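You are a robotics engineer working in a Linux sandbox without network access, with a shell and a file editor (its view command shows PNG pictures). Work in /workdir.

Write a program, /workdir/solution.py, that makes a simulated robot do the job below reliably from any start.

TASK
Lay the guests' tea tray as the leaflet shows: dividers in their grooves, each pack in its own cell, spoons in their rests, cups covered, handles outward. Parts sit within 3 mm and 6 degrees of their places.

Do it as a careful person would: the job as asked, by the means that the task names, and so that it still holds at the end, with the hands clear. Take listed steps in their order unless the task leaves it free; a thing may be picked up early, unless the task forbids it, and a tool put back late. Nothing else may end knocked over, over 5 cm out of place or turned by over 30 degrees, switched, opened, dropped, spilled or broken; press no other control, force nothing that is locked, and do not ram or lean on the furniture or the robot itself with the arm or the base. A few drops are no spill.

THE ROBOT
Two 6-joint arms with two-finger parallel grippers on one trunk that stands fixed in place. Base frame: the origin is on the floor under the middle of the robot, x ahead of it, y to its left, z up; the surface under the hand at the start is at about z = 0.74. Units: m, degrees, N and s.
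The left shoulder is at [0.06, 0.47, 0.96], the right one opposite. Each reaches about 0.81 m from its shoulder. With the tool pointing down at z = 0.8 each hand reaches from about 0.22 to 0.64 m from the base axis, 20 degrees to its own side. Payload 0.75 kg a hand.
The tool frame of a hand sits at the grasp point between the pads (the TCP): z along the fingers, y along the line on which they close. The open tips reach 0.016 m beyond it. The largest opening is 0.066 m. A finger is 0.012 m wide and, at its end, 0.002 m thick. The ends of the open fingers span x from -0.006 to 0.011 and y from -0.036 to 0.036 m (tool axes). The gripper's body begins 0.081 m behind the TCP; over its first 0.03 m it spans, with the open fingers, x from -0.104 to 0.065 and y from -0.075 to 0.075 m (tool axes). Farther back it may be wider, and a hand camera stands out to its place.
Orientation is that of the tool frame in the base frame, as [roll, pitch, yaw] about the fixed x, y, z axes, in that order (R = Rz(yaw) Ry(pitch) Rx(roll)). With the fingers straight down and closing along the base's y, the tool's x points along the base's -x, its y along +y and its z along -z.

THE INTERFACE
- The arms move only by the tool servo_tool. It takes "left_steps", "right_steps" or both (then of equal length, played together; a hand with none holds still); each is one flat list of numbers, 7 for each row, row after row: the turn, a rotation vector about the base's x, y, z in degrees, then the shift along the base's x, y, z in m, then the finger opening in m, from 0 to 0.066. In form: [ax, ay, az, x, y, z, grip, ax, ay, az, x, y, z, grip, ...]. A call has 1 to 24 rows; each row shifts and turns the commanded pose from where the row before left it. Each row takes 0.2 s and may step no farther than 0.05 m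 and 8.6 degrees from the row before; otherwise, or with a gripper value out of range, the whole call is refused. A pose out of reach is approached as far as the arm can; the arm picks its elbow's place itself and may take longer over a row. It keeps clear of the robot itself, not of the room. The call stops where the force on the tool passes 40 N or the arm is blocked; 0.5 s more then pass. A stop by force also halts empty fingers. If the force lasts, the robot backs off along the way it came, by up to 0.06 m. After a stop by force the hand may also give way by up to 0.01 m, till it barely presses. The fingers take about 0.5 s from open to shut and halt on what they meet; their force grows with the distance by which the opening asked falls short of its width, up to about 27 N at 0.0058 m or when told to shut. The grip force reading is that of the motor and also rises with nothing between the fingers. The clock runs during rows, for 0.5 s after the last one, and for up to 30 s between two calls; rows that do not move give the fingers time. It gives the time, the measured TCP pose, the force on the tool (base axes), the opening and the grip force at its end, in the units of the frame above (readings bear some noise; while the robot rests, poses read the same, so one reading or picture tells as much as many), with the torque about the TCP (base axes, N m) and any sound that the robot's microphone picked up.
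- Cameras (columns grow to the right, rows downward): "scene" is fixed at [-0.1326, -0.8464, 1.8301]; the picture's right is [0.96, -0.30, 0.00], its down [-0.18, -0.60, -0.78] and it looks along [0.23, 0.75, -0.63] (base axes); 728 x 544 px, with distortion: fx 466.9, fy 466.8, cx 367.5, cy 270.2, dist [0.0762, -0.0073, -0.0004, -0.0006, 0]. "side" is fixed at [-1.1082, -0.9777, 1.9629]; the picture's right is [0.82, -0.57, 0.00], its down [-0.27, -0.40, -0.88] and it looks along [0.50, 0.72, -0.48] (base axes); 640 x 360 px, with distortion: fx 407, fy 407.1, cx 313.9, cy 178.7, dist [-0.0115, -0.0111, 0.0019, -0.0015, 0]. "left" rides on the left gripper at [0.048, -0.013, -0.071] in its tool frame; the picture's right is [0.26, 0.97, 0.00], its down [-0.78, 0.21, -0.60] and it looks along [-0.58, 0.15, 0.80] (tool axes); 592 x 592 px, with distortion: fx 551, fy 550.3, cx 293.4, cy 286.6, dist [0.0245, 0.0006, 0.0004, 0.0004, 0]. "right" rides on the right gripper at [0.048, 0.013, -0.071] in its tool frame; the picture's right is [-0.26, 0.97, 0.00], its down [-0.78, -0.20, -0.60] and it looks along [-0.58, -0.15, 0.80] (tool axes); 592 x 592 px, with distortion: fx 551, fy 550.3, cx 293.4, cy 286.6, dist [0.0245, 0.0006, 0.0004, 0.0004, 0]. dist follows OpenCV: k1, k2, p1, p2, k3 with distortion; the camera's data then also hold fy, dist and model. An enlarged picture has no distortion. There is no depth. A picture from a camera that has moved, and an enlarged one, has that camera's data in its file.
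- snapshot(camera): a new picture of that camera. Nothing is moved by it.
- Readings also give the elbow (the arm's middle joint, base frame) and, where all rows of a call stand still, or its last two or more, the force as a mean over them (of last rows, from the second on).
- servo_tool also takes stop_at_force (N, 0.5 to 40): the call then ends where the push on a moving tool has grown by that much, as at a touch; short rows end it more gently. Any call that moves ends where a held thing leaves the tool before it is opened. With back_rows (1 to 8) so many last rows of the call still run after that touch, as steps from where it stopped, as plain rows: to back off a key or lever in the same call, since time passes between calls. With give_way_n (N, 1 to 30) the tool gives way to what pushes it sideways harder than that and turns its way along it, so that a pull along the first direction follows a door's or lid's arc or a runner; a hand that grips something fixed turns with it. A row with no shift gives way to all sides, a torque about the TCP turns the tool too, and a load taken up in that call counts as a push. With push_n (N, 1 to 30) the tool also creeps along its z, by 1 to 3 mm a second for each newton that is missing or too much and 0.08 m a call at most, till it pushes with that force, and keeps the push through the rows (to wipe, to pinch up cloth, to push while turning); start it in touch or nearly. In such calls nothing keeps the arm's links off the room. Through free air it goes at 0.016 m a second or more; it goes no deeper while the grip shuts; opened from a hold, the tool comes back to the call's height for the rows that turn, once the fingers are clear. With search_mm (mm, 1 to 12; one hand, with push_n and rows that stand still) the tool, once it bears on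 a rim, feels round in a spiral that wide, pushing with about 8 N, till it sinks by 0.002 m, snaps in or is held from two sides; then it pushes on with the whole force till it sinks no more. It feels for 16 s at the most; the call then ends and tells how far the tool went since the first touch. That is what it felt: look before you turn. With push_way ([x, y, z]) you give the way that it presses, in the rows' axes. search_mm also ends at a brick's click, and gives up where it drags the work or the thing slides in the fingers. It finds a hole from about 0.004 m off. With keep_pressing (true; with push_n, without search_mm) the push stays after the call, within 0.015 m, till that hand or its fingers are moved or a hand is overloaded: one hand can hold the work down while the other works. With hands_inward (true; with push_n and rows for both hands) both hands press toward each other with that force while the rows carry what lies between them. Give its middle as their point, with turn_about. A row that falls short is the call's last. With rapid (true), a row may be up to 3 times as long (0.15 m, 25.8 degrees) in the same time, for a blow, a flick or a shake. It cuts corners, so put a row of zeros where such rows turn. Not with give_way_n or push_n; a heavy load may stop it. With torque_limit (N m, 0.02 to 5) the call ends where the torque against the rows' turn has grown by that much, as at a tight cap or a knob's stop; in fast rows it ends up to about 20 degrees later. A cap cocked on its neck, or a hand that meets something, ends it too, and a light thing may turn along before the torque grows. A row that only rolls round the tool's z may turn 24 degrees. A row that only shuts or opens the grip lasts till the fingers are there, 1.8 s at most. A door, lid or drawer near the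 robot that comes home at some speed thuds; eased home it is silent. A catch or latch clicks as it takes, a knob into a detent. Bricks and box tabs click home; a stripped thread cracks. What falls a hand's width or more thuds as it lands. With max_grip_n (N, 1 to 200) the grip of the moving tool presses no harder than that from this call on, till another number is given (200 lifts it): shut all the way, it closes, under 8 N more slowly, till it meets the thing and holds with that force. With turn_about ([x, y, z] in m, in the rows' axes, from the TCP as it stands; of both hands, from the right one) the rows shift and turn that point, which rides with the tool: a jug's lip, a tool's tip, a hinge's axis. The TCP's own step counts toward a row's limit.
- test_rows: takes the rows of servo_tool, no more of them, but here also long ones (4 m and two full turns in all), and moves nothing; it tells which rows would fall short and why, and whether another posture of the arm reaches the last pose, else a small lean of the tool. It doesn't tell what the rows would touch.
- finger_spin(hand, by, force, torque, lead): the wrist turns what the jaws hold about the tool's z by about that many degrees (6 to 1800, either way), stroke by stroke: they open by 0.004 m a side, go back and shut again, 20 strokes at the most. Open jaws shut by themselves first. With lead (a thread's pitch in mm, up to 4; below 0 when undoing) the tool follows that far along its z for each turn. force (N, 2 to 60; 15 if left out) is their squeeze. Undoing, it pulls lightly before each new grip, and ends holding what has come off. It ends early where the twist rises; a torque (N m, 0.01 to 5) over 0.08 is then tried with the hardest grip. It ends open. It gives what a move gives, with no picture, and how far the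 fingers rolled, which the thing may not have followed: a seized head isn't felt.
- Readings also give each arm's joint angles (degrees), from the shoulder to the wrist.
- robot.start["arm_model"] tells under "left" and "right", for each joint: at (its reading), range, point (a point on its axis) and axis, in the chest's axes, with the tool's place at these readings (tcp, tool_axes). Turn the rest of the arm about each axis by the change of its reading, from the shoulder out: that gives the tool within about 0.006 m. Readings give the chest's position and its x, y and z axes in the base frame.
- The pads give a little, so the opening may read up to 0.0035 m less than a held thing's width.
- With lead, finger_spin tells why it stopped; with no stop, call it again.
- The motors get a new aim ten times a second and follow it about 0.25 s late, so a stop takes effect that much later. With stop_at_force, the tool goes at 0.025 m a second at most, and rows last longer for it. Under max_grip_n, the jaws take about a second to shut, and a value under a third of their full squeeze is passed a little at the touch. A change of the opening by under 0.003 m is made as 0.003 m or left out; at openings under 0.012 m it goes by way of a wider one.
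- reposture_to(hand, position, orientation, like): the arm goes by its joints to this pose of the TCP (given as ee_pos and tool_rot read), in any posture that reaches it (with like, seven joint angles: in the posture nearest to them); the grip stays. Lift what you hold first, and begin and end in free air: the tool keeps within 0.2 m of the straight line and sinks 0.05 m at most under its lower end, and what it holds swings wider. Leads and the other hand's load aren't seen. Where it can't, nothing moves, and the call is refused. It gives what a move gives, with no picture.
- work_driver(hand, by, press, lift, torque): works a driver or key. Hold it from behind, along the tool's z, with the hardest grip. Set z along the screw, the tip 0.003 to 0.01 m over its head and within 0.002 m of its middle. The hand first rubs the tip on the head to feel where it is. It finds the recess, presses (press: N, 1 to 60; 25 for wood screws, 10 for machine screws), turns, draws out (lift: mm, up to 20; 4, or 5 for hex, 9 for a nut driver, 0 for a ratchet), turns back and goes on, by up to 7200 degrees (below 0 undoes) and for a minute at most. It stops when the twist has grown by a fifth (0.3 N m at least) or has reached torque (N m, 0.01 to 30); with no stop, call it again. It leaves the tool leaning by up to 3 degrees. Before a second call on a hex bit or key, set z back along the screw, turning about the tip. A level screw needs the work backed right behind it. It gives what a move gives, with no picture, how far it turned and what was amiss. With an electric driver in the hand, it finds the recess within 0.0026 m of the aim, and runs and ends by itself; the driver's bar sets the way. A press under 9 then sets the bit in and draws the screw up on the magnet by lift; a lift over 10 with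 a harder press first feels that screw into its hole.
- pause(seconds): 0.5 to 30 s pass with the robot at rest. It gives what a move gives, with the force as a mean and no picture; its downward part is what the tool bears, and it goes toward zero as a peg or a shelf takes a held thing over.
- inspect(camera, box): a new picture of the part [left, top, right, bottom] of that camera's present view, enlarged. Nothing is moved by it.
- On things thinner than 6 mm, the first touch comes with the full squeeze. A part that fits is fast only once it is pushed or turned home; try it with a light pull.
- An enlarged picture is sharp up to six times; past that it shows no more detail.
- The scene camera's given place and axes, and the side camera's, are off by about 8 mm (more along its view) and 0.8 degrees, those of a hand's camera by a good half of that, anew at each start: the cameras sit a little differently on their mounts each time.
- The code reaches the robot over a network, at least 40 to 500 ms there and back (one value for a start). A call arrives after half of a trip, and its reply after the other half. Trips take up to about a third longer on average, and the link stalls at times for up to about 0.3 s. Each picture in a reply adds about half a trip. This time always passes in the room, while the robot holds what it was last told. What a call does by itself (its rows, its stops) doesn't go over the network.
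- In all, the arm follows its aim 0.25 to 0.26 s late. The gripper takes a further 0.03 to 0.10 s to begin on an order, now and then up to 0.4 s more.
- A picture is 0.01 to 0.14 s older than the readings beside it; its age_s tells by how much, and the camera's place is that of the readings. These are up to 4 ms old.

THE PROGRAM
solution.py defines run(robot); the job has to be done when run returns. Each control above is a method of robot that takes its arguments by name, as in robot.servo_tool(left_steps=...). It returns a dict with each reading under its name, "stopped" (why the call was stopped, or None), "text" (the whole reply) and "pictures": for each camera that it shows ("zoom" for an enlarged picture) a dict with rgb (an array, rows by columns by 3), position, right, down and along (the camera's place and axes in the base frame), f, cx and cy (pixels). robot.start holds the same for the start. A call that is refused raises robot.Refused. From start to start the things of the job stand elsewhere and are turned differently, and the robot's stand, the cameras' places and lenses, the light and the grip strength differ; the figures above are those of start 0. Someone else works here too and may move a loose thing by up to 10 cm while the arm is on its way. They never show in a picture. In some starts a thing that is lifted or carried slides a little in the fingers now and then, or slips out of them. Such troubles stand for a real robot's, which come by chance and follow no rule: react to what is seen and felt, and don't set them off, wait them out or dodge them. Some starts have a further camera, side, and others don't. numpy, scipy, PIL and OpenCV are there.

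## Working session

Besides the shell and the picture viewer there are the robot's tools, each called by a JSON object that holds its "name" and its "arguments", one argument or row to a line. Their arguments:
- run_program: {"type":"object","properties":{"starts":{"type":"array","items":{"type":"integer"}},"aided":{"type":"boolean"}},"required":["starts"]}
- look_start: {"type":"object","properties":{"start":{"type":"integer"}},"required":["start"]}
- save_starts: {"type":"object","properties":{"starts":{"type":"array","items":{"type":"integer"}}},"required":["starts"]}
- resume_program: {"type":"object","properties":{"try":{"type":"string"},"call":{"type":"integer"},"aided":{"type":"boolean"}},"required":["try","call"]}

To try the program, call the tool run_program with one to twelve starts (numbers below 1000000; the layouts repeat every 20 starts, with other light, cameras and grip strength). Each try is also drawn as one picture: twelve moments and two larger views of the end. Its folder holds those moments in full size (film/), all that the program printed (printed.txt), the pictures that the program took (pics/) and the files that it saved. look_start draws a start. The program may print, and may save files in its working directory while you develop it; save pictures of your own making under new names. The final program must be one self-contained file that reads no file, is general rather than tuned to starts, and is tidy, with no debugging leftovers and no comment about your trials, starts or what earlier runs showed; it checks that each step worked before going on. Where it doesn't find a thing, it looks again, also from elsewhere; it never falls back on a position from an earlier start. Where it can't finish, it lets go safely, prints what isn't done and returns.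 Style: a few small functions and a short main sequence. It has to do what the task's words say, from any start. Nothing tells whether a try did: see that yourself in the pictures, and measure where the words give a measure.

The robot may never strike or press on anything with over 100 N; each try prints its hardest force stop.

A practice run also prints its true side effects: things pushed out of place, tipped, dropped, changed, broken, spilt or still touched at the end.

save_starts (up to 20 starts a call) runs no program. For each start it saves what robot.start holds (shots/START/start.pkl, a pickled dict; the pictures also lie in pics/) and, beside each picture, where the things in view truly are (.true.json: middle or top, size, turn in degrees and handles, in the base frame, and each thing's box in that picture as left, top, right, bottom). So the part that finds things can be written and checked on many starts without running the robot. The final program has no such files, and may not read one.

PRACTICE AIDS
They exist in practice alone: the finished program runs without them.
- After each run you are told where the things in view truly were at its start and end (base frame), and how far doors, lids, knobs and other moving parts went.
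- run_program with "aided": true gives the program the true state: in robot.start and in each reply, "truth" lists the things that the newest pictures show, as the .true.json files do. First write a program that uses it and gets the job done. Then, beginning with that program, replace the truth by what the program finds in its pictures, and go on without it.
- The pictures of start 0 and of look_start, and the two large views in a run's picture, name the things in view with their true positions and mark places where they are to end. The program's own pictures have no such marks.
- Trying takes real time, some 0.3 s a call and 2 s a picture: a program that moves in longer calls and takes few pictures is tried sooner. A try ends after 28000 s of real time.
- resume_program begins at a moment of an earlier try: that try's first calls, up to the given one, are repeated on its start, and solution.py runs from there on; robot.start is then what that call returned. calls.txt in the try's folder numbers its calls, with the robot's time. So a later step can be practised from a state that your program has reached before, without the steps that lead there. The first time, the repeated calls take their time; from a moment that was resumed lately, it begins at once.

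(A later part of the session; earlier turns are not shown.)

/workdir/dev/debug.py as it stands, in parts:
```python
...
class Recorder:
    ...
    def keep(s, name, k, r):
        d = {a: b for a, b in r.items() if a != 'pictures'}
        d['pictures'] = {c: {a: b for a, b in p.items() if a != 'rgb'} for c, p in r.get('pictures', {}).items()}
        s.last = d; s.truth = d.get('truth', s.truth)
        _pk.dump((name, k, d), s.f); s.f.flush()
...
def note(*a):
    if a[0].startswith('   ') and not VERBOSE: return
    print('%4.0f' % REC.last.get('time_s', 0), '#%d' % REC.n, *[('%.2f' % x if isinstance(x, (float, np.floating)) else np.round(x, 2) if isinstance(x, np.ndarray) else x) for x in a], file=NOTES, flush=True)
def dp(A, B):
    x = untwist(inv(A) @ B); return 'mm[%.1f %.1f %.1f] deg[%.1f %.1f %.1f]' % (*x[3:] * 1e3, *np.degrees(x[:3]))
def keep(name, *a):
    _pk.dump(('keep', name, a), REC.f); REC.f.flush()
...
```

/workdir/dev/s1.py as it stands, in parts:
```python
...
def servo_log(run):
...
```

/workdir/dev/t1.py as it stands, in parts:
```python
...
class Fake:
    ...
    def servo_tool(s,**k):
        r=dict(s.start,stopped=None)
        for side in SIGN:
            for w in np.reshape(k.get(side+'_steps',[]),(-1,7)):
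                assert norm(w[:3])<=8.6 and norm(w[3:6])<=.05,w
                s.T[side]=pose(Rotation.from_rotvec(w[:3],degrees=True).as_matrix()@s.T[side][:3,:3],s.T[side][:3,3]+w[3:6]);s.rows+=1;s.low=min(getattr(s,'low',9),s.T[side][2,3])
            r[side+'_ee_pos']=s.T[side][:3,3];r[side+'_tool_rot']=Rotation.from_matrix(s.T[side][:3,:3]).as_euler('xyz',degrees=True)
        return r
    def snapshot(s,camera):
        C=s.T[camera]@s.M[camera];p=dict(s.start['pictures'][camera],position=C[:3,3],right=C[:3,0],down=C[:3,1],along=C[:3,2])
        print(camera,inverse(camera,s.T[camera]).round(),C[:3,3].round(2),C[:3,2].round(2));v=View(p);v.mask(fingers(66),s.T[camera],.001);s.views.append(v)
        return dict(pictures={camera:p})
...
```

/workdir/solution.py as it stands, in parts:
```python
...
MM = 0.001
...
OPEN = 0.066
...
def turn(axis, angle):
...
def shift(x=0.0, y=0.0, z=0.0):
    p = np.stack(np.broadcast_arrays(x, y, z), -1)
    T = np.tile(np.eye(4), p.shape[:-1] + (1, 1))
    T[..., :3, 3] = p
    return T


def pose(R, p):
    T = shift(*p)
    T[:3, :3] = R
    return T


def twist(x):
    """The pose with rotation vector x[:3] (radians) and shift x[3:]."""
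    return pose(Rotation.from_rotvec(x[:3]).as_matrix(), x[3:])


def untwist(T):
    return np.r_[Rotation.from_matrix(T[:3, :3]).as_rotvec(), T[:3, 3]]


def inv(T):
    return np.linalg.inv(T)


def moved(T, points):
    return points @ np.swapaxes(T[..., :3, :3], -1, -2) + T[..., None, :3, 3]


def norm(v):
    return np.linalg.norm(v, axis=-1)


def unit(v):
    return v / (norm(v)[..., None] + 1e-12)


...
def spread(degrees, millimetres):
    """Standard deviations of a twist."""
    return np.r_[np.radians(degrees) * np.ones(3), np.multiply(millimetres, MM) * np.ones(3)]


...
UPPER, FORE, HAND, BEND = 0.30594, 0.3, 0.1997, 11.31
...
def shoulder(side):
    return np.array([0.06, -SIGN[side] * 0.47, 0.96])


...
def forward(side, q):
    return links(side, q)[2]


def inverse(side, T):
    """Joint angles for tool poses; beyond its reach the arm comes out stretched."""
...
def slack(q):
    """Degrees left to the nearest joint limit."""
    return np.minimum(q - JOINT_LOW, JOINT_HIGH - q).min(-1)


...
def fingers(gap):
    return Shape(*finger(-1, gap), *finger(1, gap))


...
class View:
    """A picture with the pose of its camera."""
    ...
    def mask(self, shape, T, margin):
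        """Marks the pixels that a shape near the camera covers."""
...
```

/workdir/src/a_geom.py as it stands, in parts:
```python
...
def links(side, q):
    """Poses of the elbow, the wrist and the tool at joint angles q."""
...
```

View /workdir/tmp/m.png

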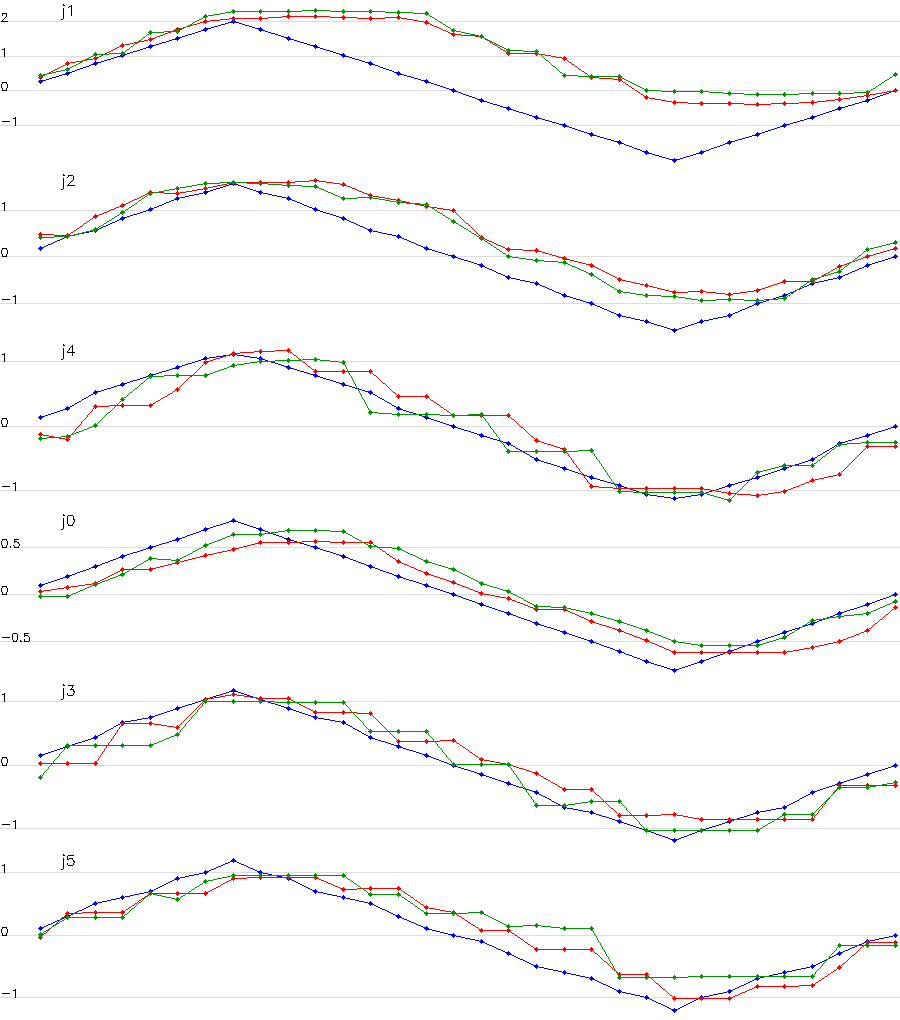

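```bash
cd /workdir
cat > src/d_arm.py <<'EOF'


# ---------------------------------------------------------------- the arms

PLAY = np.array([0.13, 0.8, 0.42, 0.2, 0.2, 0.2])
ERROR_SPREAD = np.r_[2, 2, 2, 2, 2, 4, spread((0.4, 0.4, 0.01), 2), spread(0.3, 0.7)]


class Stopped(Exception):
    """A move ended early."""


class Arm:
    """One arm. Its methods take and give true poses; the calibration links them to the motors' readings."""

    def __init__(self, robot, side):
        self.robot, self.side, self.errors = robot, side, np.zeros(18)
        self.take(robot.start)
        self.aim, self.goal, self.gap, self.sag = self.read, self.angles, OPEN, np.zeros(6)
        self.lens = View(robot.start["pictures"][side])
        self.mount = self.given_mount = inv(self.read) @ self.lens.read

    def take(self, reply):
        """Keeps a reply's readings; the joint angles and the tool's pose refine each other."""
        read = pose(Rotation.from_euler("xyz", reply[self.side + "_tool_rot"], degrees=True).as_matrix(), reply[self.side + "_ee_pos"])
        q, weight = np.delete(reply[self.side + "_joint angles"], 2), 1 / spread(1, 1)
        back = inv(forward(self.side, q))
        J = np.array([untwist(back @ T) for T in forward(self.side, q + 0.01 * np.eye(6))]) * 100 * weight
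        self.angles = q + np.linalg.solve(J @ J.T + np.eye(6), J @ (untwist(back @ read) * weight))
        self.read, self.width = forward(self.side, self.angles), reply[self.side + "_width"]
        self.force = np.array(reply[self.side + "_ft_force"])

    def base(self, errors):
        return shift(*shoulder(self.side)) @ twist(errors[6:12]) @ shift(*-shoulder(self.side))

    def true(self, read, errors=None):
        e = self.errors if errors is None else errors
        return self.base(e) @ forward(self.side, inverse(self.side, read) + e[:6]) @ twist(e[12:])

    def solve(self, T):
        """Motor angles for true tool poses."""
        return inverse(self.side, inv(self.base(self.errors)) @ T @ inv(twist(self.errors[12:]))) - self.errors[:6]

    @property
    def tool(self):
        return self.true(self.read)

    def look(self):
        view = View(self.robot.snapshot(camera=self.side)["pictures"][self.side])
        view.arm, view.tool_read = self, view.read @ inv(self.given_mount)
        view.pose = self.camera(view)
        view.mask(fingers(round(self.width / MM)), view.pose @ inv(self.mount), 1 * MM)
        return view

    def camera(self, view, errors=None):
        return self.true(view.tool_read, errors) @ self.mount

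    def jump(self, T):
        """Goes by the joints to an absolute pose, which also fixes the pose that later rows start from."""
        q = self.solve(T)
        T = forward(self.side, q)
        rot, position = Rotation.from_matrix(T[:3, :3]).as_euler("xyz", degrees=True).round(1), T[:3, 3].round(4)
        self.take(self.robot.reposture_to(hand=self.side, position=position.tolist(), orientation=rot.tolist(), like=np.insert(q, 2, 0).tolist()))
        self.aim, self.goal = pose(Rotation.from_euler("xyz", rot, degrees=True).as_matrix(), position), q

    def send(self, poses, **options):
        """Plays commanded poses, one a row. Rows are rounded so that the wrist keeps its place."""
        for first in range(0, len(poses), 24):
            rows = []
            for T in poses[first:first + 24]:
                spin = np.degrees(untwist(T @ inv(self.aim))[:3]).round(1)
                R = Rotation.from_rotvec(spin, degrees=True).as_matrix() @ self.aim[:3, :3]
                step = (T[:3, 3] + HAND * (R[:, 2] - T[:3, 2]) - self.aim[:3, 3]).round(4)
                self.aim = pose(R, self.aim[:3, 3] + step)
                rows += [*spin, *step, self.gap]
            reply = self.robot.servo_tool(**{self.side + "_steps": [float(v) for v in rows]}, **options)
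            self.take(reply)
            if reply["stopped"]:
                self.aim = self.read
                raise Stopped(reply["stopped"])

    def follow(self, waypoints, pace=1.0, touching=False, **options):
        """Goes through motor angles, taking up the play of the joints that move and resting the others."""
        poses, start = [], self.goal if touching else self.angles
        for self.goal in waypoints:
            step = self.goal - start
            lead = self.sag + np.sign(step) * PLAY * (abs(step) > 1e-6)
            poses += [forward(self.side, start + lead), *leg(self.side, start + lead, self.goal + lead, pace)]
            start, before = self.goal, start
        self.send(poses, **options)
        if not touching:
            slid = (self.angles - before) * np.sign(step) > 0.4 * PLAY
            stuck = ~slid & (abs(step) > 0.6 * PLAY)
            self.sag += (slid * (0.3, 0.7, 0.6, 0.3, 0.3, 0.3) + 0.3 * stuck) * np.clip(self.goal - self.angles, -1, 1)

    def move(self, T, pace=0.5, **options):
        self.follow([self.solve(T)], pace, **options)

    def steps_to(self, point, target):
        """The turns of waist, shoulder and elbow that take a point of the tool to a target, and what each moves it by."""
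        here, *near = moved(self.true(forward(self.side, self.angles + 0.01 * np.eye(6)[:4] * [[1], [1], [1], [0]]))[[3, 0, 1, 2]], point[None])[:, 0]
        J = 100 * (np.array(near) - here)
        steps = np.linalg.solve(J.T, target - here)
        return steps, abs(steps) * [norm(J[0]), norm(J[1]), norm(np.cross(J[2], unit(J[1])))]

    def trim(self, point, target, height, tolerance):
        """With the wrist at rest, lines a point of the tool up above a target so that the shoulder alone takes it there."""
        for k in range(16):
            steps, misses = self.steps_to(point, target)
            above = misses[1] * np.sign(steps[1])
            steps[1], misses[1] = steps[1] * (1 - height / above), abs(above - height) * tolerance / (1.5 * MM)
            note("   trim", k, misses * 1e3, steps, self.sag[:3])  #D
            if (misses < tolerance).all():
                return True
            self.follow([self.angles + np.r_[steps * (misses > 0.7 * tolerance), 0, 0, 0]], 0.1)
        return False

    def set_gap(self, gap, **options):
        self.gap = gap
        self.send([self.aim], **options)


def leg(side, start, goal, pace):
    """Row poses from one set of joint angles to another, eased at both ends."""
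    T = forward(side, np.linspace(start, goal, 41))
    spin = Rotation.from_matrix(T[1:, :3, :3] @ T[:-1, :3, :3].swapaxes(1, 2)).magnitude()
    length = np.r_[0, np.maximum(norm(np.diff(T[:, :3, 3], axis=0)) / 0.048, np.degrees(spin) / 8.2).cumsum()] / pace
    count = int(length[-1]) + 2 - (length[-1] < 0.4)
    speeds = np.minimum(1, np.minimum(np.arange(count) + 0.5, count - np.arange(count) - 0.5))
    share = np.interp(speeds.cumsum() / speeds.sum() * length[-1], length, np.linspace(0, 1, 41))
    return list(forward(side, start + share[:, None] * (goal - start)))
EOF
cat > dev/e7.py <<'EOF'

def run(robot):
    L, R = Arm(robot, 'left'), Arm(robot, 'right')
    R.jump(shift(0.25, -0.45, 1.08) @ turn("y", 180))
    L.jump(shift(0.35, 0.2, 0.95) @ turn("y", 180))
    rng = np.random.default_rng(1); foot = np.array([0.0045, 0, 0.049])
    for i in range(22):
        T = shift(rng.uniform(0.33, 0.48), rng.uniform(0.05, 0.2), 0.85) @ turn('z', rng.choice([-90, 0])) @ turn('y', 180 + rng.choice([0, 8, -8]))
        if slack(L.solve(T)) < 1: continue
        L.move(shift(z=0.06) @ T, 1); L.move(shift(z=0.02) @ T); L.move(shift(z=0.004) @ T)
        target = moved(T, foot[None])[0]; n = REC.n
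        note('first', (moved(L.tool, foot[None])[0] - target) * 1e3, L.angles - L.goal, L.angles[:3])
        ok = L.trim(foot, target, 0.003, 0.25 * MM)
        a = moved(L.tool, foot[None])[0] - target
        L.follow([L.angles + np.r_[0, L.steps_to(foot, target)[0][1] + 0.15, 0, 0, 0, 0]], 0.1, touching=False)
        b = moved(L.tool, foot[None])[0] - target
        note('RESULT', ok, REC.n - n, 'cross', (a + (b - a) * a[2] / (a[2] - b[2]))[:2] * 1e3, 'z', a[2] * 1e3, b[2] * 1e3, dp(T, L.tool))
EOF
cat src/[a-d]_*.py dev/e7.py dev/debug.py > solution.py; echo ok
```

```text
ok
```

{"name": "run_program", "arguments": {
  "starts": [17]
}}

```text
start 17: the program ran to its end; ended at 332 s after 232 calls; force stops 0; side effects: none; picture: runs/017_start17/film.png
truly, at the start (base frame, m): tea tray middle [0.454, 0.024, 0.765], turned -89.0 degrees; divider middle [0.471, 0.438, 0.772], turned -90.0 degrees; divider middle [0.471, 0.363, 0.772], turned -90.0 degrees; divider middle [0.471, 0.288, 0.772], turned -90.0 degrees; green tea pack middle [0.576, 0.331, 0.781], turned -90.0 degrees; breakfast tea pack middle [0.576, 0.459, 0.781], turned -90.0 degrees; coffee pack middle [0.576, 0.267, 0.781], turned -90.0 degrees; sugar pack middle [0.576, 0.395, 0.781], turned -90.0 degrees; tea cup middle [0.583, -0.298, 0.781], turned 31.0 degrees; cup cover middle [0.469, -0.382, 0.762], turned -93.0 degrees; milk portion middle [0.368, 0.432, 0.762], turned 98.0 degrees; coffee spoon middle [0.389, -0.217, 0.761], turned -93.0 degrees; tea cup middle [0.564, -0.43, 0.781], turned -145.0 degrees; cup cover middle [0.325, -0.341, 0.762], turned -72.0 degrees; milk portion middle [0.344, 0.355, 0.762], turned 149.0 degrees; coffee spoon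 middle [0.385, -0.272, 0.761], turned -93.0 degrees
truly, at the end (base frame, m): tea tray middle [0.454, 0.024, 0.765], turned -89.0 degrees; divider middle [0.471, 0.438, 0.772], turned -90.0 degrees; divider middle [0.471, 0.363, 0.772], turned -90.0 degrees; divider middle [0.471, 0.288, 0.772], turned -90.0 degrees; green tea pack middle [0.576, 0.331, 0.781], turned -90.0 degrees; breakfast tea pack middle [0.576, 0.459, 0.781], turned -90.0 degrees; coffee pack middle [0.576, 0.267, 0.781], turned -90.0 degrees; sugar pack middle [0.576, 0.395, 0.781], turned -90.0 degrees; tea cup middle [0.583, -0.298, 0.781], turned 31.0 degrees; cup cover middle [0.469, -0.382, 0.762], turned -93.0 degrees; milk portion middle [0.368, 0.432, 0.762], turned 98.0 degrees; coffee spoon middle [0.389, -0.217, 0.761], turned -93.0 degrees; tea cup middle [0.564, -0.43, 0.781], turned -145.0 degrees; cup cover middle [0.325, -0.341, 0.762], turned -72.0 degrees; milk portion middle [0.344, 0.355, 0.762], turned 149.0 degrees; coffee spoon middle [0.385, -0.272, 0.761], turned -93.0 degrees
cpu 2 s, 93 MB
```

```bash
cd /workdir && d=$(ls -d runs/* | tail -1); grep RESULT $d/notes.txt | cut -c6-; head -60 $d/notes.txt | cut -c6-
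```

```text
#12 RESULT True 7 cross [ 1.23 -0.42] z 3.40 0.51 mm[-0.6 1.2 -0.5] deg[0.0 0.1 0.2]
#22 RESULT True 7 cross [ 0.5  -0.26] z 2.99 -1.59 mm[-0.6 -0.1 1.5] deg[-0.0 0.1 0.3]
#33 RESULT True 8 cross [ 0.1  -0.58] z 3.74 -0.32 mm[-0.4 -0.7 0.3] deg[-0.2 0.4 -0.7]
#42 RESULT True 6 cross [-0.05 -0.23] z 3.36 -1.16 mm[-0.0 -0.1 1.2] deg[-0.2 0.2 -0.1]
#55 RESULT True 10 cross [ 0.3  -0.12] z 3.35 -2.20 mm[0.3 -0.0 2.2] deg[0.0 0.1 -0.2]
#67 RESULT True 9 cross [-0.11 -0.55] z 2.83 -0.44 mm[-0.4 -0.1 0.4] deg[0.1 -0.2 -0.2]
#75 RESULT True 5 cross [-0.37  0.36] z 2.17 -1.74 mm[0.4 -0.3 1.7] deg[0.7 0.9 -0.1]
#95 RESULT False 17 cross [ 3.92 -2.08] z 2.53 0.74 mm[-1.5 2.3 -0.5] deg[-1.7 -0.5 -0.0]
#100 RESULT True 2 cross [-0.36  0.47] z 3.28 -3.16 mm[0.5 -0.7 3.4] deg[0.8 0.6 0.1]
#111 RESULT True 8 cross [-0.37  0.84] z 3.69 -0.83 mm[0.5 -0.2 0.7] deg[0.5 0.9 -0.1]
#120 RESULT True 6 cross [-0.44  0.92] z 3.24 -3.28 mm[0.9 -0.8 3.7] deg[0.8 1.1 0.1]
#125 RESULT True 2 cross [ 0.35 -0.05] z 3.79 1.29 mm[-1.0 -0.5 -1.2] deg[-0.1 0.2 0.2]
#140 RESULT True 12 cross [ 0.39 -0.21] z 2.24 -2.02 mm[0.1 0.2 1.9] deg[-0.1 -0.6 0.4]
#145 RESULT True 2 cross [ 0.63 -0.19] z 2.80 -0.41 mm[-0.6 -0.6 0.5] deg[-0.6 0.0 0.5]
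#151 RESULT True 3 cross [ 0.92 -0.47] z 2.80 -0.21 mm[-0.6 1.0 0.3] deg[0.1 0.2 -0.1]
#171 RESULT False 17 cross [ 0.57 -2.12] z 3.31 0.10 mm[-0.8 -0.7 0.0] deg[1.6 0.2 0.4]
#184 RESULT True 10 cross [-0.31 -0.02] z 3.61 -0.80 mm[0.3 -0.3 0.8] deg[0.5 0.0 2.2]
#189 RESULT True 2 cross [ 0.04 -0.47] z 3.10 -0.51 mm[-0.1 -0.8 0.5] deg[-0.4 0.2 0.2]
#202 RESULT True 10 cross [0.02 0.3 ] z 2.67 -2.74 mm[0.2 -0.1 2.7] deg[0.6 1.4 -0.1]
#216 RESULT True 11 cross [ 0.36 -0.37] z 2.70 -3.74 mm[-0.1 -0.4 3.6] deg[-0.1 -0.7 0.0]
#226 RESULT True 7 cross [ 0.02 -0.79] z 2.63 0.26 mm[-0.3 -1.2 -0.2] deg[-0.4 0.3 0.1]
#232 RESULT True 3 cross [0.05 0.15] z 2.60 -2.57 mm[0.1 0.4 2.6] deg[-0.3 0.4 0.1]
#5 first [-1.07  0.62  1.82] [-0.04  0.37 -0.15  0.12  0.28  0.17] [38.62 26.15 94.15]
#5    trim 0 [0.18 0.09 1.76] [-0.02  0.07 -0.35] [ 0.04 -1.19 -0.13]
#6    trim 1 [0.16 0.03 1.42] [-0.02 -0.02 -0.28] [ 0.04 -1.19 -0.25]
#7    trim 2 [0.1  0.14 0.83] [-0.01 -0.1   0.16] [ 0.04 -1.19 -0.22]
#8    trim 3 [0.08 0.18 1.49] [ 0.01 -0.13 -0.29] [ 0.04 -1.19 -0.48]
#9    trim 4 [0.37 0.38 0.54] [0.05 0.28 0.11] [ 0.04 -1.19 -0.31]
#10    trim 5 [0.35 0.07 0.72] [ 0.05  0.05 -0.14] [ 0.04 -1.19 -0.47]
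#11    trim 6 [0.18 0.07 0.17] [0.02 0.05 0.03] [ 0.04 -1.19 -0.45]
#12 RESULT True 7 cross [ 1.23 -0.42] z 3.40 0.51 mm[-0.6 1.2 -0.5] deg[0.0 0.1 0.2]
#15 first [-0.89 -0.49  2.42] [ 0.09  0.18 -0.04  0.02 -0.   -0.06] [40.39 54.63 42.  ]
#15    trim 0 [0.95 0.15 0.97] [-0.1   0.09 -0.28] [-0.01 -1.45  0.04]
#16    trim 1 [1.14 0.09 0.36] [-0.12  0.05 -0.1 ] [-0.04 -1.45  0.  ]
#17    trim 2 [0.25 0.09 0.42] [-0.03  0.05  0.12] [-0.04 -1.45  0.06]
#18    trim 3 [0.1  0.02 0.77] [-0.01 -0.01 -0.23] [-0.04 -1.45 -0.17]
#19    trim 4 [0.11 0.04 0.55] [0.01 0.02 0.16] [-0.04 -1.45 -0.01]
#20    trim 5 [0.01 0.11 0.46] [-0.    0.07 -0.13] [-0.04 -1.45 -0.06]
#21    trim 6 [0.01 0.01 0.11] [ 0.   -0.    0.03] [-0.04 -1.45 -0.06]
#22 RESULT True 7 cross [ 0.5  -0.26] z 2.99 -1.59 mm[-0.6 -0.1 1.5] deg[-0.0 0.1 0.3]
#25 first [-1.25  0.9   0.68] [-0.02  0.3   0.14  0.07 -0.01 -0.07] [40.34 47.68 55.71]
#25    trim 0 [0.13 0.05 1.66] [-0.01 -0.03 -0.42] [ 0.03 -1.42 -0.43]
#26    trim 1 [0.58 0.17 0.09] [-0.06 -0.1   0.02] [ 0.03 -1.42 -0.33]
#27    trim 2 [0.58 0.16 0.23] [-0.06 -0.1   0.06] [ 0.03 -1.42 -0.33]
#28    trim 3 [0.5  0.1  0.85] [-0.05  0.06 -0.22] [ 0.03 -1.42 -0.33]
#29    trim 4 [0.5  0.36 0.81] [-0.05  0.22  0.21] [ 0.03 -1.42  0.01]
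#30    trim 5 [0.36 0.28 2.25] [-0.04  0.18 -0.57] [ 0.03 -1.42 -0.41]
#31    trim 6 [0.27 0.36 0.13] [-0.03  0.23  0.03] [ 0.03 -1.42 -0.16]
#32    trim 7 [0.2  0.15 0.  ] [-0.02  0.09  0.  ] [ 0.03 -1.42 -0.16]
#33 RESULT True 8 cross [ 0.1  -0.58] z 3.74 -0.32 mm[-0.4 -0.7 0.3] deg[-0.2 0.4 -0.7]
#36 first [-0.06  0.34  3.01] [-0.01  0.11  0.04 -0.02 -0.07 -0.25] [45.46 23.9  98.16]
#36    trim 0 [0.2  0.22 1.36] [ 0.03  0.18 -0.26] [ 0.01 -0.82 -0.5 ]
#37    trim 1 [0.38 0.27 1.16] [ 0.05 -0.21  0.22] [ 0.01 -0.94 -0.41]
#38    trim 2 [0.45 0.11 0.64] [ 0.06 -0.09  0.12] [ 0.01 -0.94 -0.41]
#39    trim 3 [0.24 0.19 0.86] [ 0.03 -0.15 -0.17] [ 0.01 -0.94 -0.6 ]
#40    trim 4 [0.51 0.07 1.57] [-0.07  0.05  0.3 ] [-0.01 -0.94 -0.36]
#41    trim 5 [0.14 0.12 0.11] [-0.02  0.09 -0.02] [-0.   -0.94 -0.36]
#42 RESULT True 6 cross [-0.05 -0.23] z 3.36 -1.16 mm[-0.0 -0.1 1.2] deg[-0.2 0.2 -0.1]
#45 first [-0.1   0.27  3.69] [-0.07 -0.    0.08  0.1  -0.06 -0.04] [43.3  25.01 95.67]
#45    trim 0 [0.12 0.38 1.48] [ 0.02  0.28 -0.29] [-0.06 -1.03 -0.31]
#46    trim 1 [0.21 0.01 1.36] [ 0.03  0.01 -0.27] [-0.06 -1.03 -0.39]
#47    trim 2 [0.76 0.11 0.78] [ 0.1  -0.08  0.15] [-0.06 -1.03 -0.39]
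#48    trim 3 [0.72 0.24 0.23] [ 0.09 -0.17  0.05] [-0.04 -1.03 -0.46]
#49    trim 4 [0.42 0.04 0.1 ] [ 0.06  0.03 -0.02] [-0.02 -1.03 -0.57]
#50    trim 5 [0.63 0.02 0.59] [ 0.08 -0.01  0.12] [-0.02 -1.03 -0.57]
#51    trim 6 [0.33 0.03 0.28] [0.04 0.02 0.05] [-0.   -1.03 -0.57]
#52    trim 7 [0.26 0.04 0.21] [0.03 0.03 0.04] [-0.   -1.03 -0.57]
#53    trim 8 [0.26 0.04 0.21] [0.03 0.03 0.04] [-0.   -1.03 -0.57]
#54    trim 9 [0.09 0.08 0.1 ] [-0.01  0.06  0.02] [-0.   -1.03 -0.57]
#55 RESULT True 10 cross [ 0.3  -0.12] z 3.35 -2.20 mm[0.3 -0.0 2.2] deg[0.0 0.1 -0.2]
#58 first [-0.65 -0.48  3.9 ] [ 0.12  0.01  0.01 -0.07  0.    0.12] [51.8  45.23 59.66]
#58    trim 0 [0.81 0.41 1.18] [-0.09  0.26 -0.29] [-0.11 -1.35 -0.12]
#59    trim 1 [0.38 0.28 1.07] [-0.04  0.18 -0.26] [-0.12 -1.35 -0.21]
#60    trim 2 [1.31 0.11 0.62] [ 0.15  0.07 -0.15] [-0.06 -1.35 -0.27]
#61    trim 3 [1.12 0.17 1.12] [ 0.12 -0.11  0.27] [-0.02 -1.35 -0.27]
#62    trim 4 [0.64 0.34 0.41] [-0.07 -0.22 -0.1 ] [-0.04 -1.35 -0.44]
#63    trim 5 [0.9  0.18 0.44] [-0.1  -0.11  0.11] [-0.04 -1.35 -0.33]
#64    trim 6 [0.65 0.3  1.93] [-0.07  0.19 -0.47] [-0.05 -1.35 -0.55]
#65    trim 7 [0.09 0.03 1.04] [-0.01  0.02  0.25] [-0.05 -1.35 -0.38]
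#66    trim 8 [0.   0.02 0.05] [ 0.   -0.01  0.01] [-0.05 -1.35 -0.39]
#67 RESULT True 9 cross [-0.11 -0.55] z 2.83 -0.44 mm[-0.4 -0.1 0.4] deg[0.1 -0.2 -0.2]
#70 first [ 1.27 -0.82  5.2 ] [-0.06  0.19 -0.59 -0.01  0.48 -0.23] [49.52 29.37 88.25]
```

```bash
cd /workdir && cat > dev/s3.py <<'EOF'
import sys; sys.path.insert(0,'/workdir/dev')
from s1 import *
def fused(s,r):
    a=Arm.__new__(Arm); a.side=s; a.take(r); return a.angles
if __name__=='__main__':
    S=servo_log(sys.argv[1]); a,b=int(sys.argv[2]),int(sys.argv[3]); prev=None
    for e in S:
        if 'side' in e:
            e['q']=fused(e['side'],e['r'])
            if a<=e['n']<=b and prev: print(e['n'],'%.1f'%(e['t']-prev['t']),len(e['path'])-1,'dA',np.clip(e['path'][-1]-e['path'][0],-9.99,9.99),'dq',np.clip(e['q']-prev['q'],-9.99,9.99),'A-q',e['path'][-1]-e['q'])
            prev=e
EOF
python dev/s3.py runs/017_start17 76 95; python dev/s3.py runs/017_start17 174 184
```

```text
76 1.6 4 dA [-4.07 -9.99  1.83  0.41  6.59 -3.41] dq [-3.80 -8.72  1.57  0.08  6.39 -2.82] A-q [-0.28 -1.83  0.06  0.26 -0.13 -0.54]
77 1.6 4 dA [-0.05  4.86  3.20  0.41 -6.79 -1.05] dq [-0.10  3.47  2.98  0.57 -6.45 -1.26] A-q [-0.23 -0.44  0.27  0.10 -0.47 -0.34]
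78 1.3 3 dA [-0.01  1.36  1.10  0.21 -2.44 -0.37] dq [-0.12  1.20  1.14  0.27 -2.43 -0.55] A-q [-0.12 -0.28  0.23  0.04 -0.48 -0.16]
79 1.4 3 dA [ 0.08  0.39 -1.12 -0.12  0.22  0.17] dq [-0.00  0.38 -0.06 -0.03 -0.06 -0.01] A-q [-0.04 -0.26 -0.83 -0.05 -0.20  0.02]
80 1.2 2 dA [ 0.00 -0.81 -0.02 -0.01 -0.02  0.00] dq [ 0.02  0.02 -0.03  0.04 -0.26 -0.05] A-q [-0.05 -1.09 -0.82 -0.10  0.04  0.07]
81 1.2 2 dA [ 0.01  0.01  1.06  0.03 -0.22 -0.02] dq [-0.01 -0.05  0.30 -0.09 -0.18  0.01] A-q [-0.03 -1.03 -0.06  0.02  0.00  0.04]
82 1.1 2 dA [ 0.17 -0.05 -0.85 -0.16 -0.24  0.02] dq [ 0.00  0.01  0.01  0.01 -0.23 -0.00] A-q [ 0.14 -1.10 -0.92 -0.15 -0.01  0.06]
83 1.2 2 dA [ 0.00 -1.01  1.01  0.10 -0.21 -0.07] dq [-0.02 -0.15 -0.05 -0.06 -0.00  0.07] A-q [ 0.16 -1.96  0.14  0.01 -0.22 -0.07]
84 1.2 2 dA [ 0.02  0.88  0.01 -0.08  0.03  0.06] dq [ 0.03 -0.06  0.17  0.01 -0.05  0.11] A-q [ 0.15 -1.01 -0.02 -0.08 -0.15 -0.12]
85 1.2 2 dA [ 0.01 -0.06 -0.40 -0.02 -0.11  0.11] dq [ 0.10 -0.03  0.03 -0.30 -0.04  0.29] A-q [ 0.07 -1.05 -0.46  0.20 -0.21 -0.29]
86 1.2 2 dA [ 0.12 -0.03  0.02 -0.29  0.05  0.27] dq [ 0.03  0.00 -0.02  0.01 -0.00  0.01] A-q [ 0.16 -1.08 -0.41 -0.09 -0.16 -0.04]
87 1.1 2 dA [ 0.01 -0.01  0.01  0.09 -0.07 -0.04] dq [ 0.01 -0.01 -0.02 -0.02  0.01  0.01] A-q [ 0.17 -1.07 -0.38  0.01 -0.23 -0.08]
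88 1.2 2 dA [ 0.00  0.00 -0.04 -0.09 -0.03  0.04] dq [ 0.02 -0.00 -0.02 -0.02  0.01  0.02] A-q [ 0.15 -1.07 -0.41 -0.05 -0.27 -0.05]
89 1.2 2 dA [ 0.01  0.00 -0.03 -0.00  0.02  0.01] dq [-0.01  0.01 -0.04  0.03  0.03 -0.01] A-q [ 0.17 -1.08 -0.39 -0.08 -0.27 -0.03]
90 1.2 2 dA [-0.02  0.00  0.43  0.01 -0.01 -0.02] dq [ 0.01 -0.00  0.37 -0.02 -0.49 -0.01] A-q [ 0.15 -1.07 -0.33 -0.05  0.20 -0.04]
91 1.2 2 dA [ 0.03 -1.03  0.19  0.01 -0.44 -0.02] dq [ 0.04 -0.13  0.01 -0.06  0.00  0.09] A-q [ 0.15 -1.97 -0.15  0.02 -0.23 -0.15]
92 1.2 2 dA [ 0.03  0.89 -0.02 -0.09  0.03  0.18] dq [ 0.12 -0.03  0.01 -0.26 -0.26  0.24] A-q [ 0.05 -1.05 -0.18  0.19  0.05 -0.22]
93 1.1 2 dA [ 0.11 -1.00  0.20 -0.28 -0.27  0.22] dq [-0.02 -0.11  0.02 -0.05 -0.12 -0.04] A-q [ 0.18 -1.94 -0.01 -0.04 -0.10  0.05]
94 1.4 3 dA [ 0.02  0.86  0.10 -0.04 -0.17 -0.08] dq [ 0.07 -0.05  0.28 -0.30 -0.50  0.12] A-q [ 0.13 -1.03 -0.19  0.22  0.23 -0.15]
95 1.2 2 dA [-0.15  0.97 -0.43 -0.33 -0.41  0.18] dq [ 0.01  0.23  0.03  0.03 -0.40  0.04] A-q [-0.03 -0.28 -0.65 -0.14  0.21 -0.01]
174 1.4 3 dA [ 0.00  1.66  0.96  0.30 -2.60 -0.46] dq [ 0.01  1.81  0.80  0.29 -2.63 -0.42] A-q [-0.18 -0.31  0.04  0.41 -0.07 -0.50]
175 1.2 2 dA [ 0.35 -0.76  0.03 -0.34 -0.02  0.24] dq [ 0.01 -0.01  0.06  0.01 -0.04 -0.30] A-q [ 0.17 -1.06  0.02  0.05 -0.05  0.04]
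176 1.2 2 dA [-0.01 -0.00  0.02  0.03  0.00 -0.23] dq [-0.00 -0.00  0.02 -0.00 -0.00 -0.00] A-q [ 0.15 -1.06  0.02  0.09 -0.05 -0.19]
177 1.1 2 dA [ 0.01 -0.01  0.02 -0.00 -0.01  0.01] dq [ 0.01 -0.02  0.03  0.01 -0.03  0.00] A-q [ 0.16 -1.06  0.01  0.08 -0.03 -0.18]
178 1.2 2 dA [-0.00 -0.01 -0.43  0.04 -0.12 -0.04] dq [ 0.00  0.03 -0.01  0.21 -0.02 -0.67] A-q [ 0.15 -1.10 -0.41 -0.09 -0.13  0.44]
179 1.2 2 dA [-0.35  0.04  0.47  0.15  0.05 -0.64] dq [-0.16 -0.01  0.08 -0.03 -0.08 -0.23] A-q [-0.04 -1.05 -0.03  0.09  0.00  0.03]
180 1.2 2 dA [ 0.31 -0.02  0.06 -0.03 -0.08 -0.28] dq [-0.00 -0.01  0.08  0.03  0.01 -0.21] A-q [ 0.28 -1.06 -0.05  0.03 -0.09 -0.04]
181 1.2 2 dA [ 0.03  0.00 -0.83  0.07  0.01 -0.21] dq [ 0.05 -0.05 -0.35  0.11  0.21 -0.44] A-q [ 0.26 -1.01 -0.54 -0.01 -0.28  0.19]
182 1.1 2 dA [-0.03 -0.05  0.88  0.18  0.21 -0.51] dq [-0.01  0.02  0.13  0.16 -0.01 -0.37] A-q [ 0.24 -1.08  0.21  0.01 -0.06  0.04]
183 1.2 2 dA [-0.33  0.02  0.00  0.14 -0.06 -0.32] dq [-0.03  0.00  0.02  0.04  0.07 -0.38] A-q [-0.05 -1.06  0.20  0.10 -0.19  0.11]
184 1.6 4 dA [ 0.12  1.44 -0.44  0.08  0.10 -0.42] dq [-0.01  0.58  0.05  0.07 -0.02 -0.21] A-q [ 0.08 -0.20 -0.28  0.11 -0.07 -0.10]
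```

```bash
cd /workdir && cat > dev/s4.py <<'EOF'
import sys; sys.path.insert(0,'/workdir/dev')
from s3 import *
def jac(s,q):
    T=forward(s,q); N=forward(s,q+0.01*np.eye(6))
    return np.array([np.r_[(n-T)[:3,3],untwist(n@inv(T))[:3]] for n in N])/np.radians(0.01)
def data(run):
    S=[e for e in servo_log(run) if e.get('side')=='left' and e['n']>2]
    for e in S:
        e['q']=fused('left',e['r']); e['J']=jac('left',e['q']); e['tau']=e['J']@np.r_[e['f'],e['r']['left_ft_torque']]; e['e']=e['path'][-1]-e['q']
        el,wr,T=links('left',e['q'])
        # gravity levers: unit downward force at elbow, wrist, along tool z, along tool x
        pts=lambda q:(lambda el,wr,T:np.array([el[2,3],wr[2,3],T[2,2],T[2,0],T[2,1]]))(*links('left',q))
        e['g']=np.array([pts(e['q']+0.01*np.eye(6)[j])-pts(e['q']) for j in range(6)])/np.radians(0.01)
    return S
if __name__=='__main__':
  np.set_printoptions(formatter={'float':lambda x:'%6.3f'%x})
  for runs in (['runs/016_start17','runs/017_start17'],['runs/016_start6']):
    S=sum((data(r) for r in runs),[])
    for j in range(6):
        X=np.array([np.r_[e['e'][j],1,e['g'][j]] for e in S]); y=np.array([e['tau'][j] for e in S])
        c=np.linalg.solve(X.T@X+1e-3*np.eye(X.shape[1]),X.T@y); r=y-X@c
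        print(j,'kp Nm/deg %.3f'%c[0],'sag coefs',-c[1:]/c[0],'res deg %.3f'%(r.std()/abs(c[0])),'pct',np.percentile(X@c/abs(c[0]),[1,10,50,90,99]))
EOF
python dev/s4.py
```

```text
0 kp Nm/deg -0.409 sag coefs [-0.025  0.000  0.000  0.000  0.000  0.000] res deg 0.576 pct [-0.297 -0.185 -0.011  0.163  0.262]
1 kp Nm/deg -0.348 sag coefs [-2.361 -0.675 -2.092  0.538  0.444 -0.414] res deg 1.335 pct [-1.214 -0.485  0.016  0.845  1.571]
2 kp Nm/deg -1.914 sag coefs [-1.986  0.000 -3.655 -0.210  0.983 -0.016] res deg 0.353 pct [-0.760 -0.424  0.031  0.415  0.758]
3 kp Nm/deg -0.137 sag coefs [-0.489  0.000  0.000  1.344 -0.022 -0.795] res deg 0.754 pct [-0.336 -0.183  0.012  0.229  0.385]
4 kp Nm/deg -0.321 sag coefs [-2.957  0.000  0.000  1.647  4.022 -0.446] res deg 1.823 pct [-0.984 -0.369  0.045  0.429  0.958]
5 kp Nm/deg -0.003 sag coefs [ 0.284  0.000  0.000  0.000 -18.442  1.250] res deg 7.878 pct [-1.583 -0.297  0.115  0.502  0.973]
0 kp Nm/deg -0.221 sag coefs [-0.075  0.000  0.000  0.000  0.000  0.000] res deg 0.968 pct [-0.270 -0.133 -0.034  0.155  0.252]
1 kp Nm/deg -0.528 sag coefs [-2.816 -4.756 -4.929 -0.881 -5.075 -3.017] res deg 0.547 pct [-0.621 -0.253 -0.035  0.583  1.182]
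2 kp Nm/deg -1.123 sag coefs [-1.265  0.000 -6.968 -2.273 -6.213 -3.581] res deg 0.503 pct [-0.846 -0.234 -0.012  0.165  0.807]
3 kp Nm/deg -0.024 sag coefs [79.083  0.000  0.000 -37.061 86.176 23.837] res deg 4.261 pct [-0.563 -0.232  0.186  0.680  1.321]
4 kp Nm/deg -0.923 sag coefs [-3.185  0.000  0.000 -6.956 -0.507 -4.572] res deg 0.367 pct [-0.750 -0.292 -0.032  0.206  0.752]
5 kp Nm/deg -0.024 sag coefs [-0.027  0.000  0.000  0.000 -2.083  7.780] res deg 0.946 pct [-0.354 -0.137  0.087  0.399  0.673]
```

```bash
cd /workdir && cat > dev/e7.py <<'EOF'

SHAKE = np.array([0.45, 1.3, 0.9, 0.6, 0.6, 0.6])
GRIP = np.array([0.16, 0.6, 0.32])
def steady(self, q, n=20):
    centre = q + self.sag
    fade = np.linspace(1, 0.25, n) * (-1.0) ** (np.arange(n) // 2)
    self.send([*leg(self.side, inverse(self.side, self.aim), centre, 0.5), *forward(self.side, centre + fade[:, None] * SHAKE), forward(self.side, centre)])
    self.sag, self.goal, self.centre = centre - self.angles, q, centre
def hold(self, aim3, rows):
    self.send([forward(self.side, np.r_[aim3, self.centre[3:]])] * rows)
def trim(self, point, target, tolerance):
    for k in range(8):
        steps, misses = self.steps_to(point, target)
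        note("   trim", k, misses * 1e3, steps, self.centre[3:] - self.angles[3:] - self.sag[3:])
        if (misses[::2] < tolerance).all(): return True
        off = np.clip(steps * (5, 0, 3), -GRIP, GRIP)
        hold(self, (self.angles + self.sag)[:3] + off, 12)
    return False
def drop(self, step):
    a = (self.angles + self.sag)[:3]
    self.send(forward(self.side, np.array([np.r_[a + (0, s, 0), self.centre[3:]] for s in (0.4, *(PLAY[1] + np.linspace(0, step, 3 + int(step / 0.4))))])))

def run(robot):
    L, R = Arm(robot, 'left'), Arm(robot, 'right')
    R.jump(shift(0.25, -0.45, 1.08) @ turn("y", 180))
    L.jump(shift(0.35, 0.2, 0.95) @ turn("y", 180))
    rng = np.random.default_rng(1); foot = np.array([0.0045, 0, 0.049])
    for i in range(22):
        T = shift(rng.uniform(0.33, 0.48), rng.uniform(0.05, 0.2), 0.85) @ turn('z', rng.choice([-90, 0])) @ turn('y', 180 + rng.choice([0, 8, -8, 25, -25]))
        if slack(L.solve(T)) < 1: continue
        L.move(shift(z=0.06) @ T, 1); L.move(shift(z=0.02) @ T)
        target = moved(T, foot[None])[0]; n = REC.n; q = L.solve(T) - (0, 1.2, 0, 0, 0, 0)
        steady(L, q); s1 = L.sag; steady(L, q); keep('sag', L.angles, s1, L.sag)
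        note('sag', L.sag, L.sag - s1)
        ok = trim(L, foot, target, 0.25 * MM)
        drop(L, L.steps_to(foot, target)[0][1] - 0.3)
        ok = trim(L, foot, target, 0.25 * MM)
        a = moved(L.tool, foot[None])[0] - target; q0 = L.angles
        drop(L, L.steps_to(foot, target)[0][1] + 0.15)
        b = moved(L.tool, foot[None])[0] - target
        note('RESULT', ok, REC.n - n, 'cross', (a + (b - a) * a[2] / (a[2] - b[2]))[:2] * 1e3, 'z', a[2] * 1e3, b[2] * 1e3, L.angles - q0)
EOF
cat src/[a-d]_*.py dev/e7.py dev/debug.py > solution.py; echo ok
```

```text
ok
```

{"name": "run_program", "arguments": {
  "starts": [17]
}}

```text
start 17: the program ran to its end; ended at 1076 s after 342 calls; force stops 0; side effects: none; picture: runs/018_start17/film.png
truly, at the start (base frame, m): tea tray middle [0.454, 0.024, 0.765], turned -89.0 degrees; divider middle [0.471, 0.438, 0.772], turned -90.0 degrees; divider middle [0.471, 0.363, 0.772], turned -90.0 degrees; divider middle [0.471, 0.288, 0.772], turned -90.0 degrees; green tea pack middle [0.576, 0.331, 0.781], turned -90.0 degrees; breakfast tea pack middle [0.576, 0.459, 0.781], turned -90.0 degrees; coffee pack middle [0.576, 0.267, 0.781], turned -90.0 degrees; sugar pack middle [0.576, 0.395, 0.781], turned -90.0 degrees; tea cup middle [0.583, -0.298, 0.781], turned 31.0 degrees; cup cover middle [0.469, -0.382, 0.762], turned -93.0 degrees; milk portion middle [0.368, 0.432, 0.762], turned 98.0 degrees; coffee spoon middle [0.389, -0.217, 0.761], turned -93.0 degrees; tea cup middle [0.564, -0.43, 0.781], turned -145.0 degrees; cup cover middle [0.325, -0.341, 0.762], turned -72.0 degrees; milk portion middle [0.344, 0.355, 0.762], turned 149.0 degrees; coffee spoon middle [0.385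, -0.272, 0.761], turned -93.0 degrees
truly, at the end (base frame, m): tea tray middle [0.454, 0.024, 0.765], turned -89.0 degrees; divider middle [0.471, 0.438, 0.772], turned -90.0 degrees; divider middle [0.471, 0.363, 0.772], turned -90.0 degrees; divider middle [0.471, 0.288, 0.772], turned -90.0 degrees; green tea pack middle [0.576, 0.331, 0.781], turned -90.0 degrees; breakfast tea pack middle [0.576, 0.459, 0.781], turned -90.0 degrees; coffee pack middle [0.576, 0.267, 0.781], turned -90.0 degrees; sugar pack middle [0.576, 0.395, 0.781], turned -90.0 degrees; tea cup middle [0.583, -0.298, 0.781], turned 31.0 degrees; cup cover middle [0.469, -0.382, 0.762], turned -93.0 degrees; milk portion middle [0.368, 0.432, 0.762], turned 98.0 degrees; coffee spoon middle [0.389, -0.217, 0.761], turned -93.0 degrees; tea cup middle [0.564, -0.43, 0.781], turned -145.0 degrees; cup cover middle [0.325, -0.341, 0.762], turned -72.0 degrees; milk portion middle [0.344, 0.355, 0.762], turned 149.0 degrees; coffee spoon middle [0.385, -0.272, 0.761], turned -93.0 degrees
cpu 3 s, 93 MB
```

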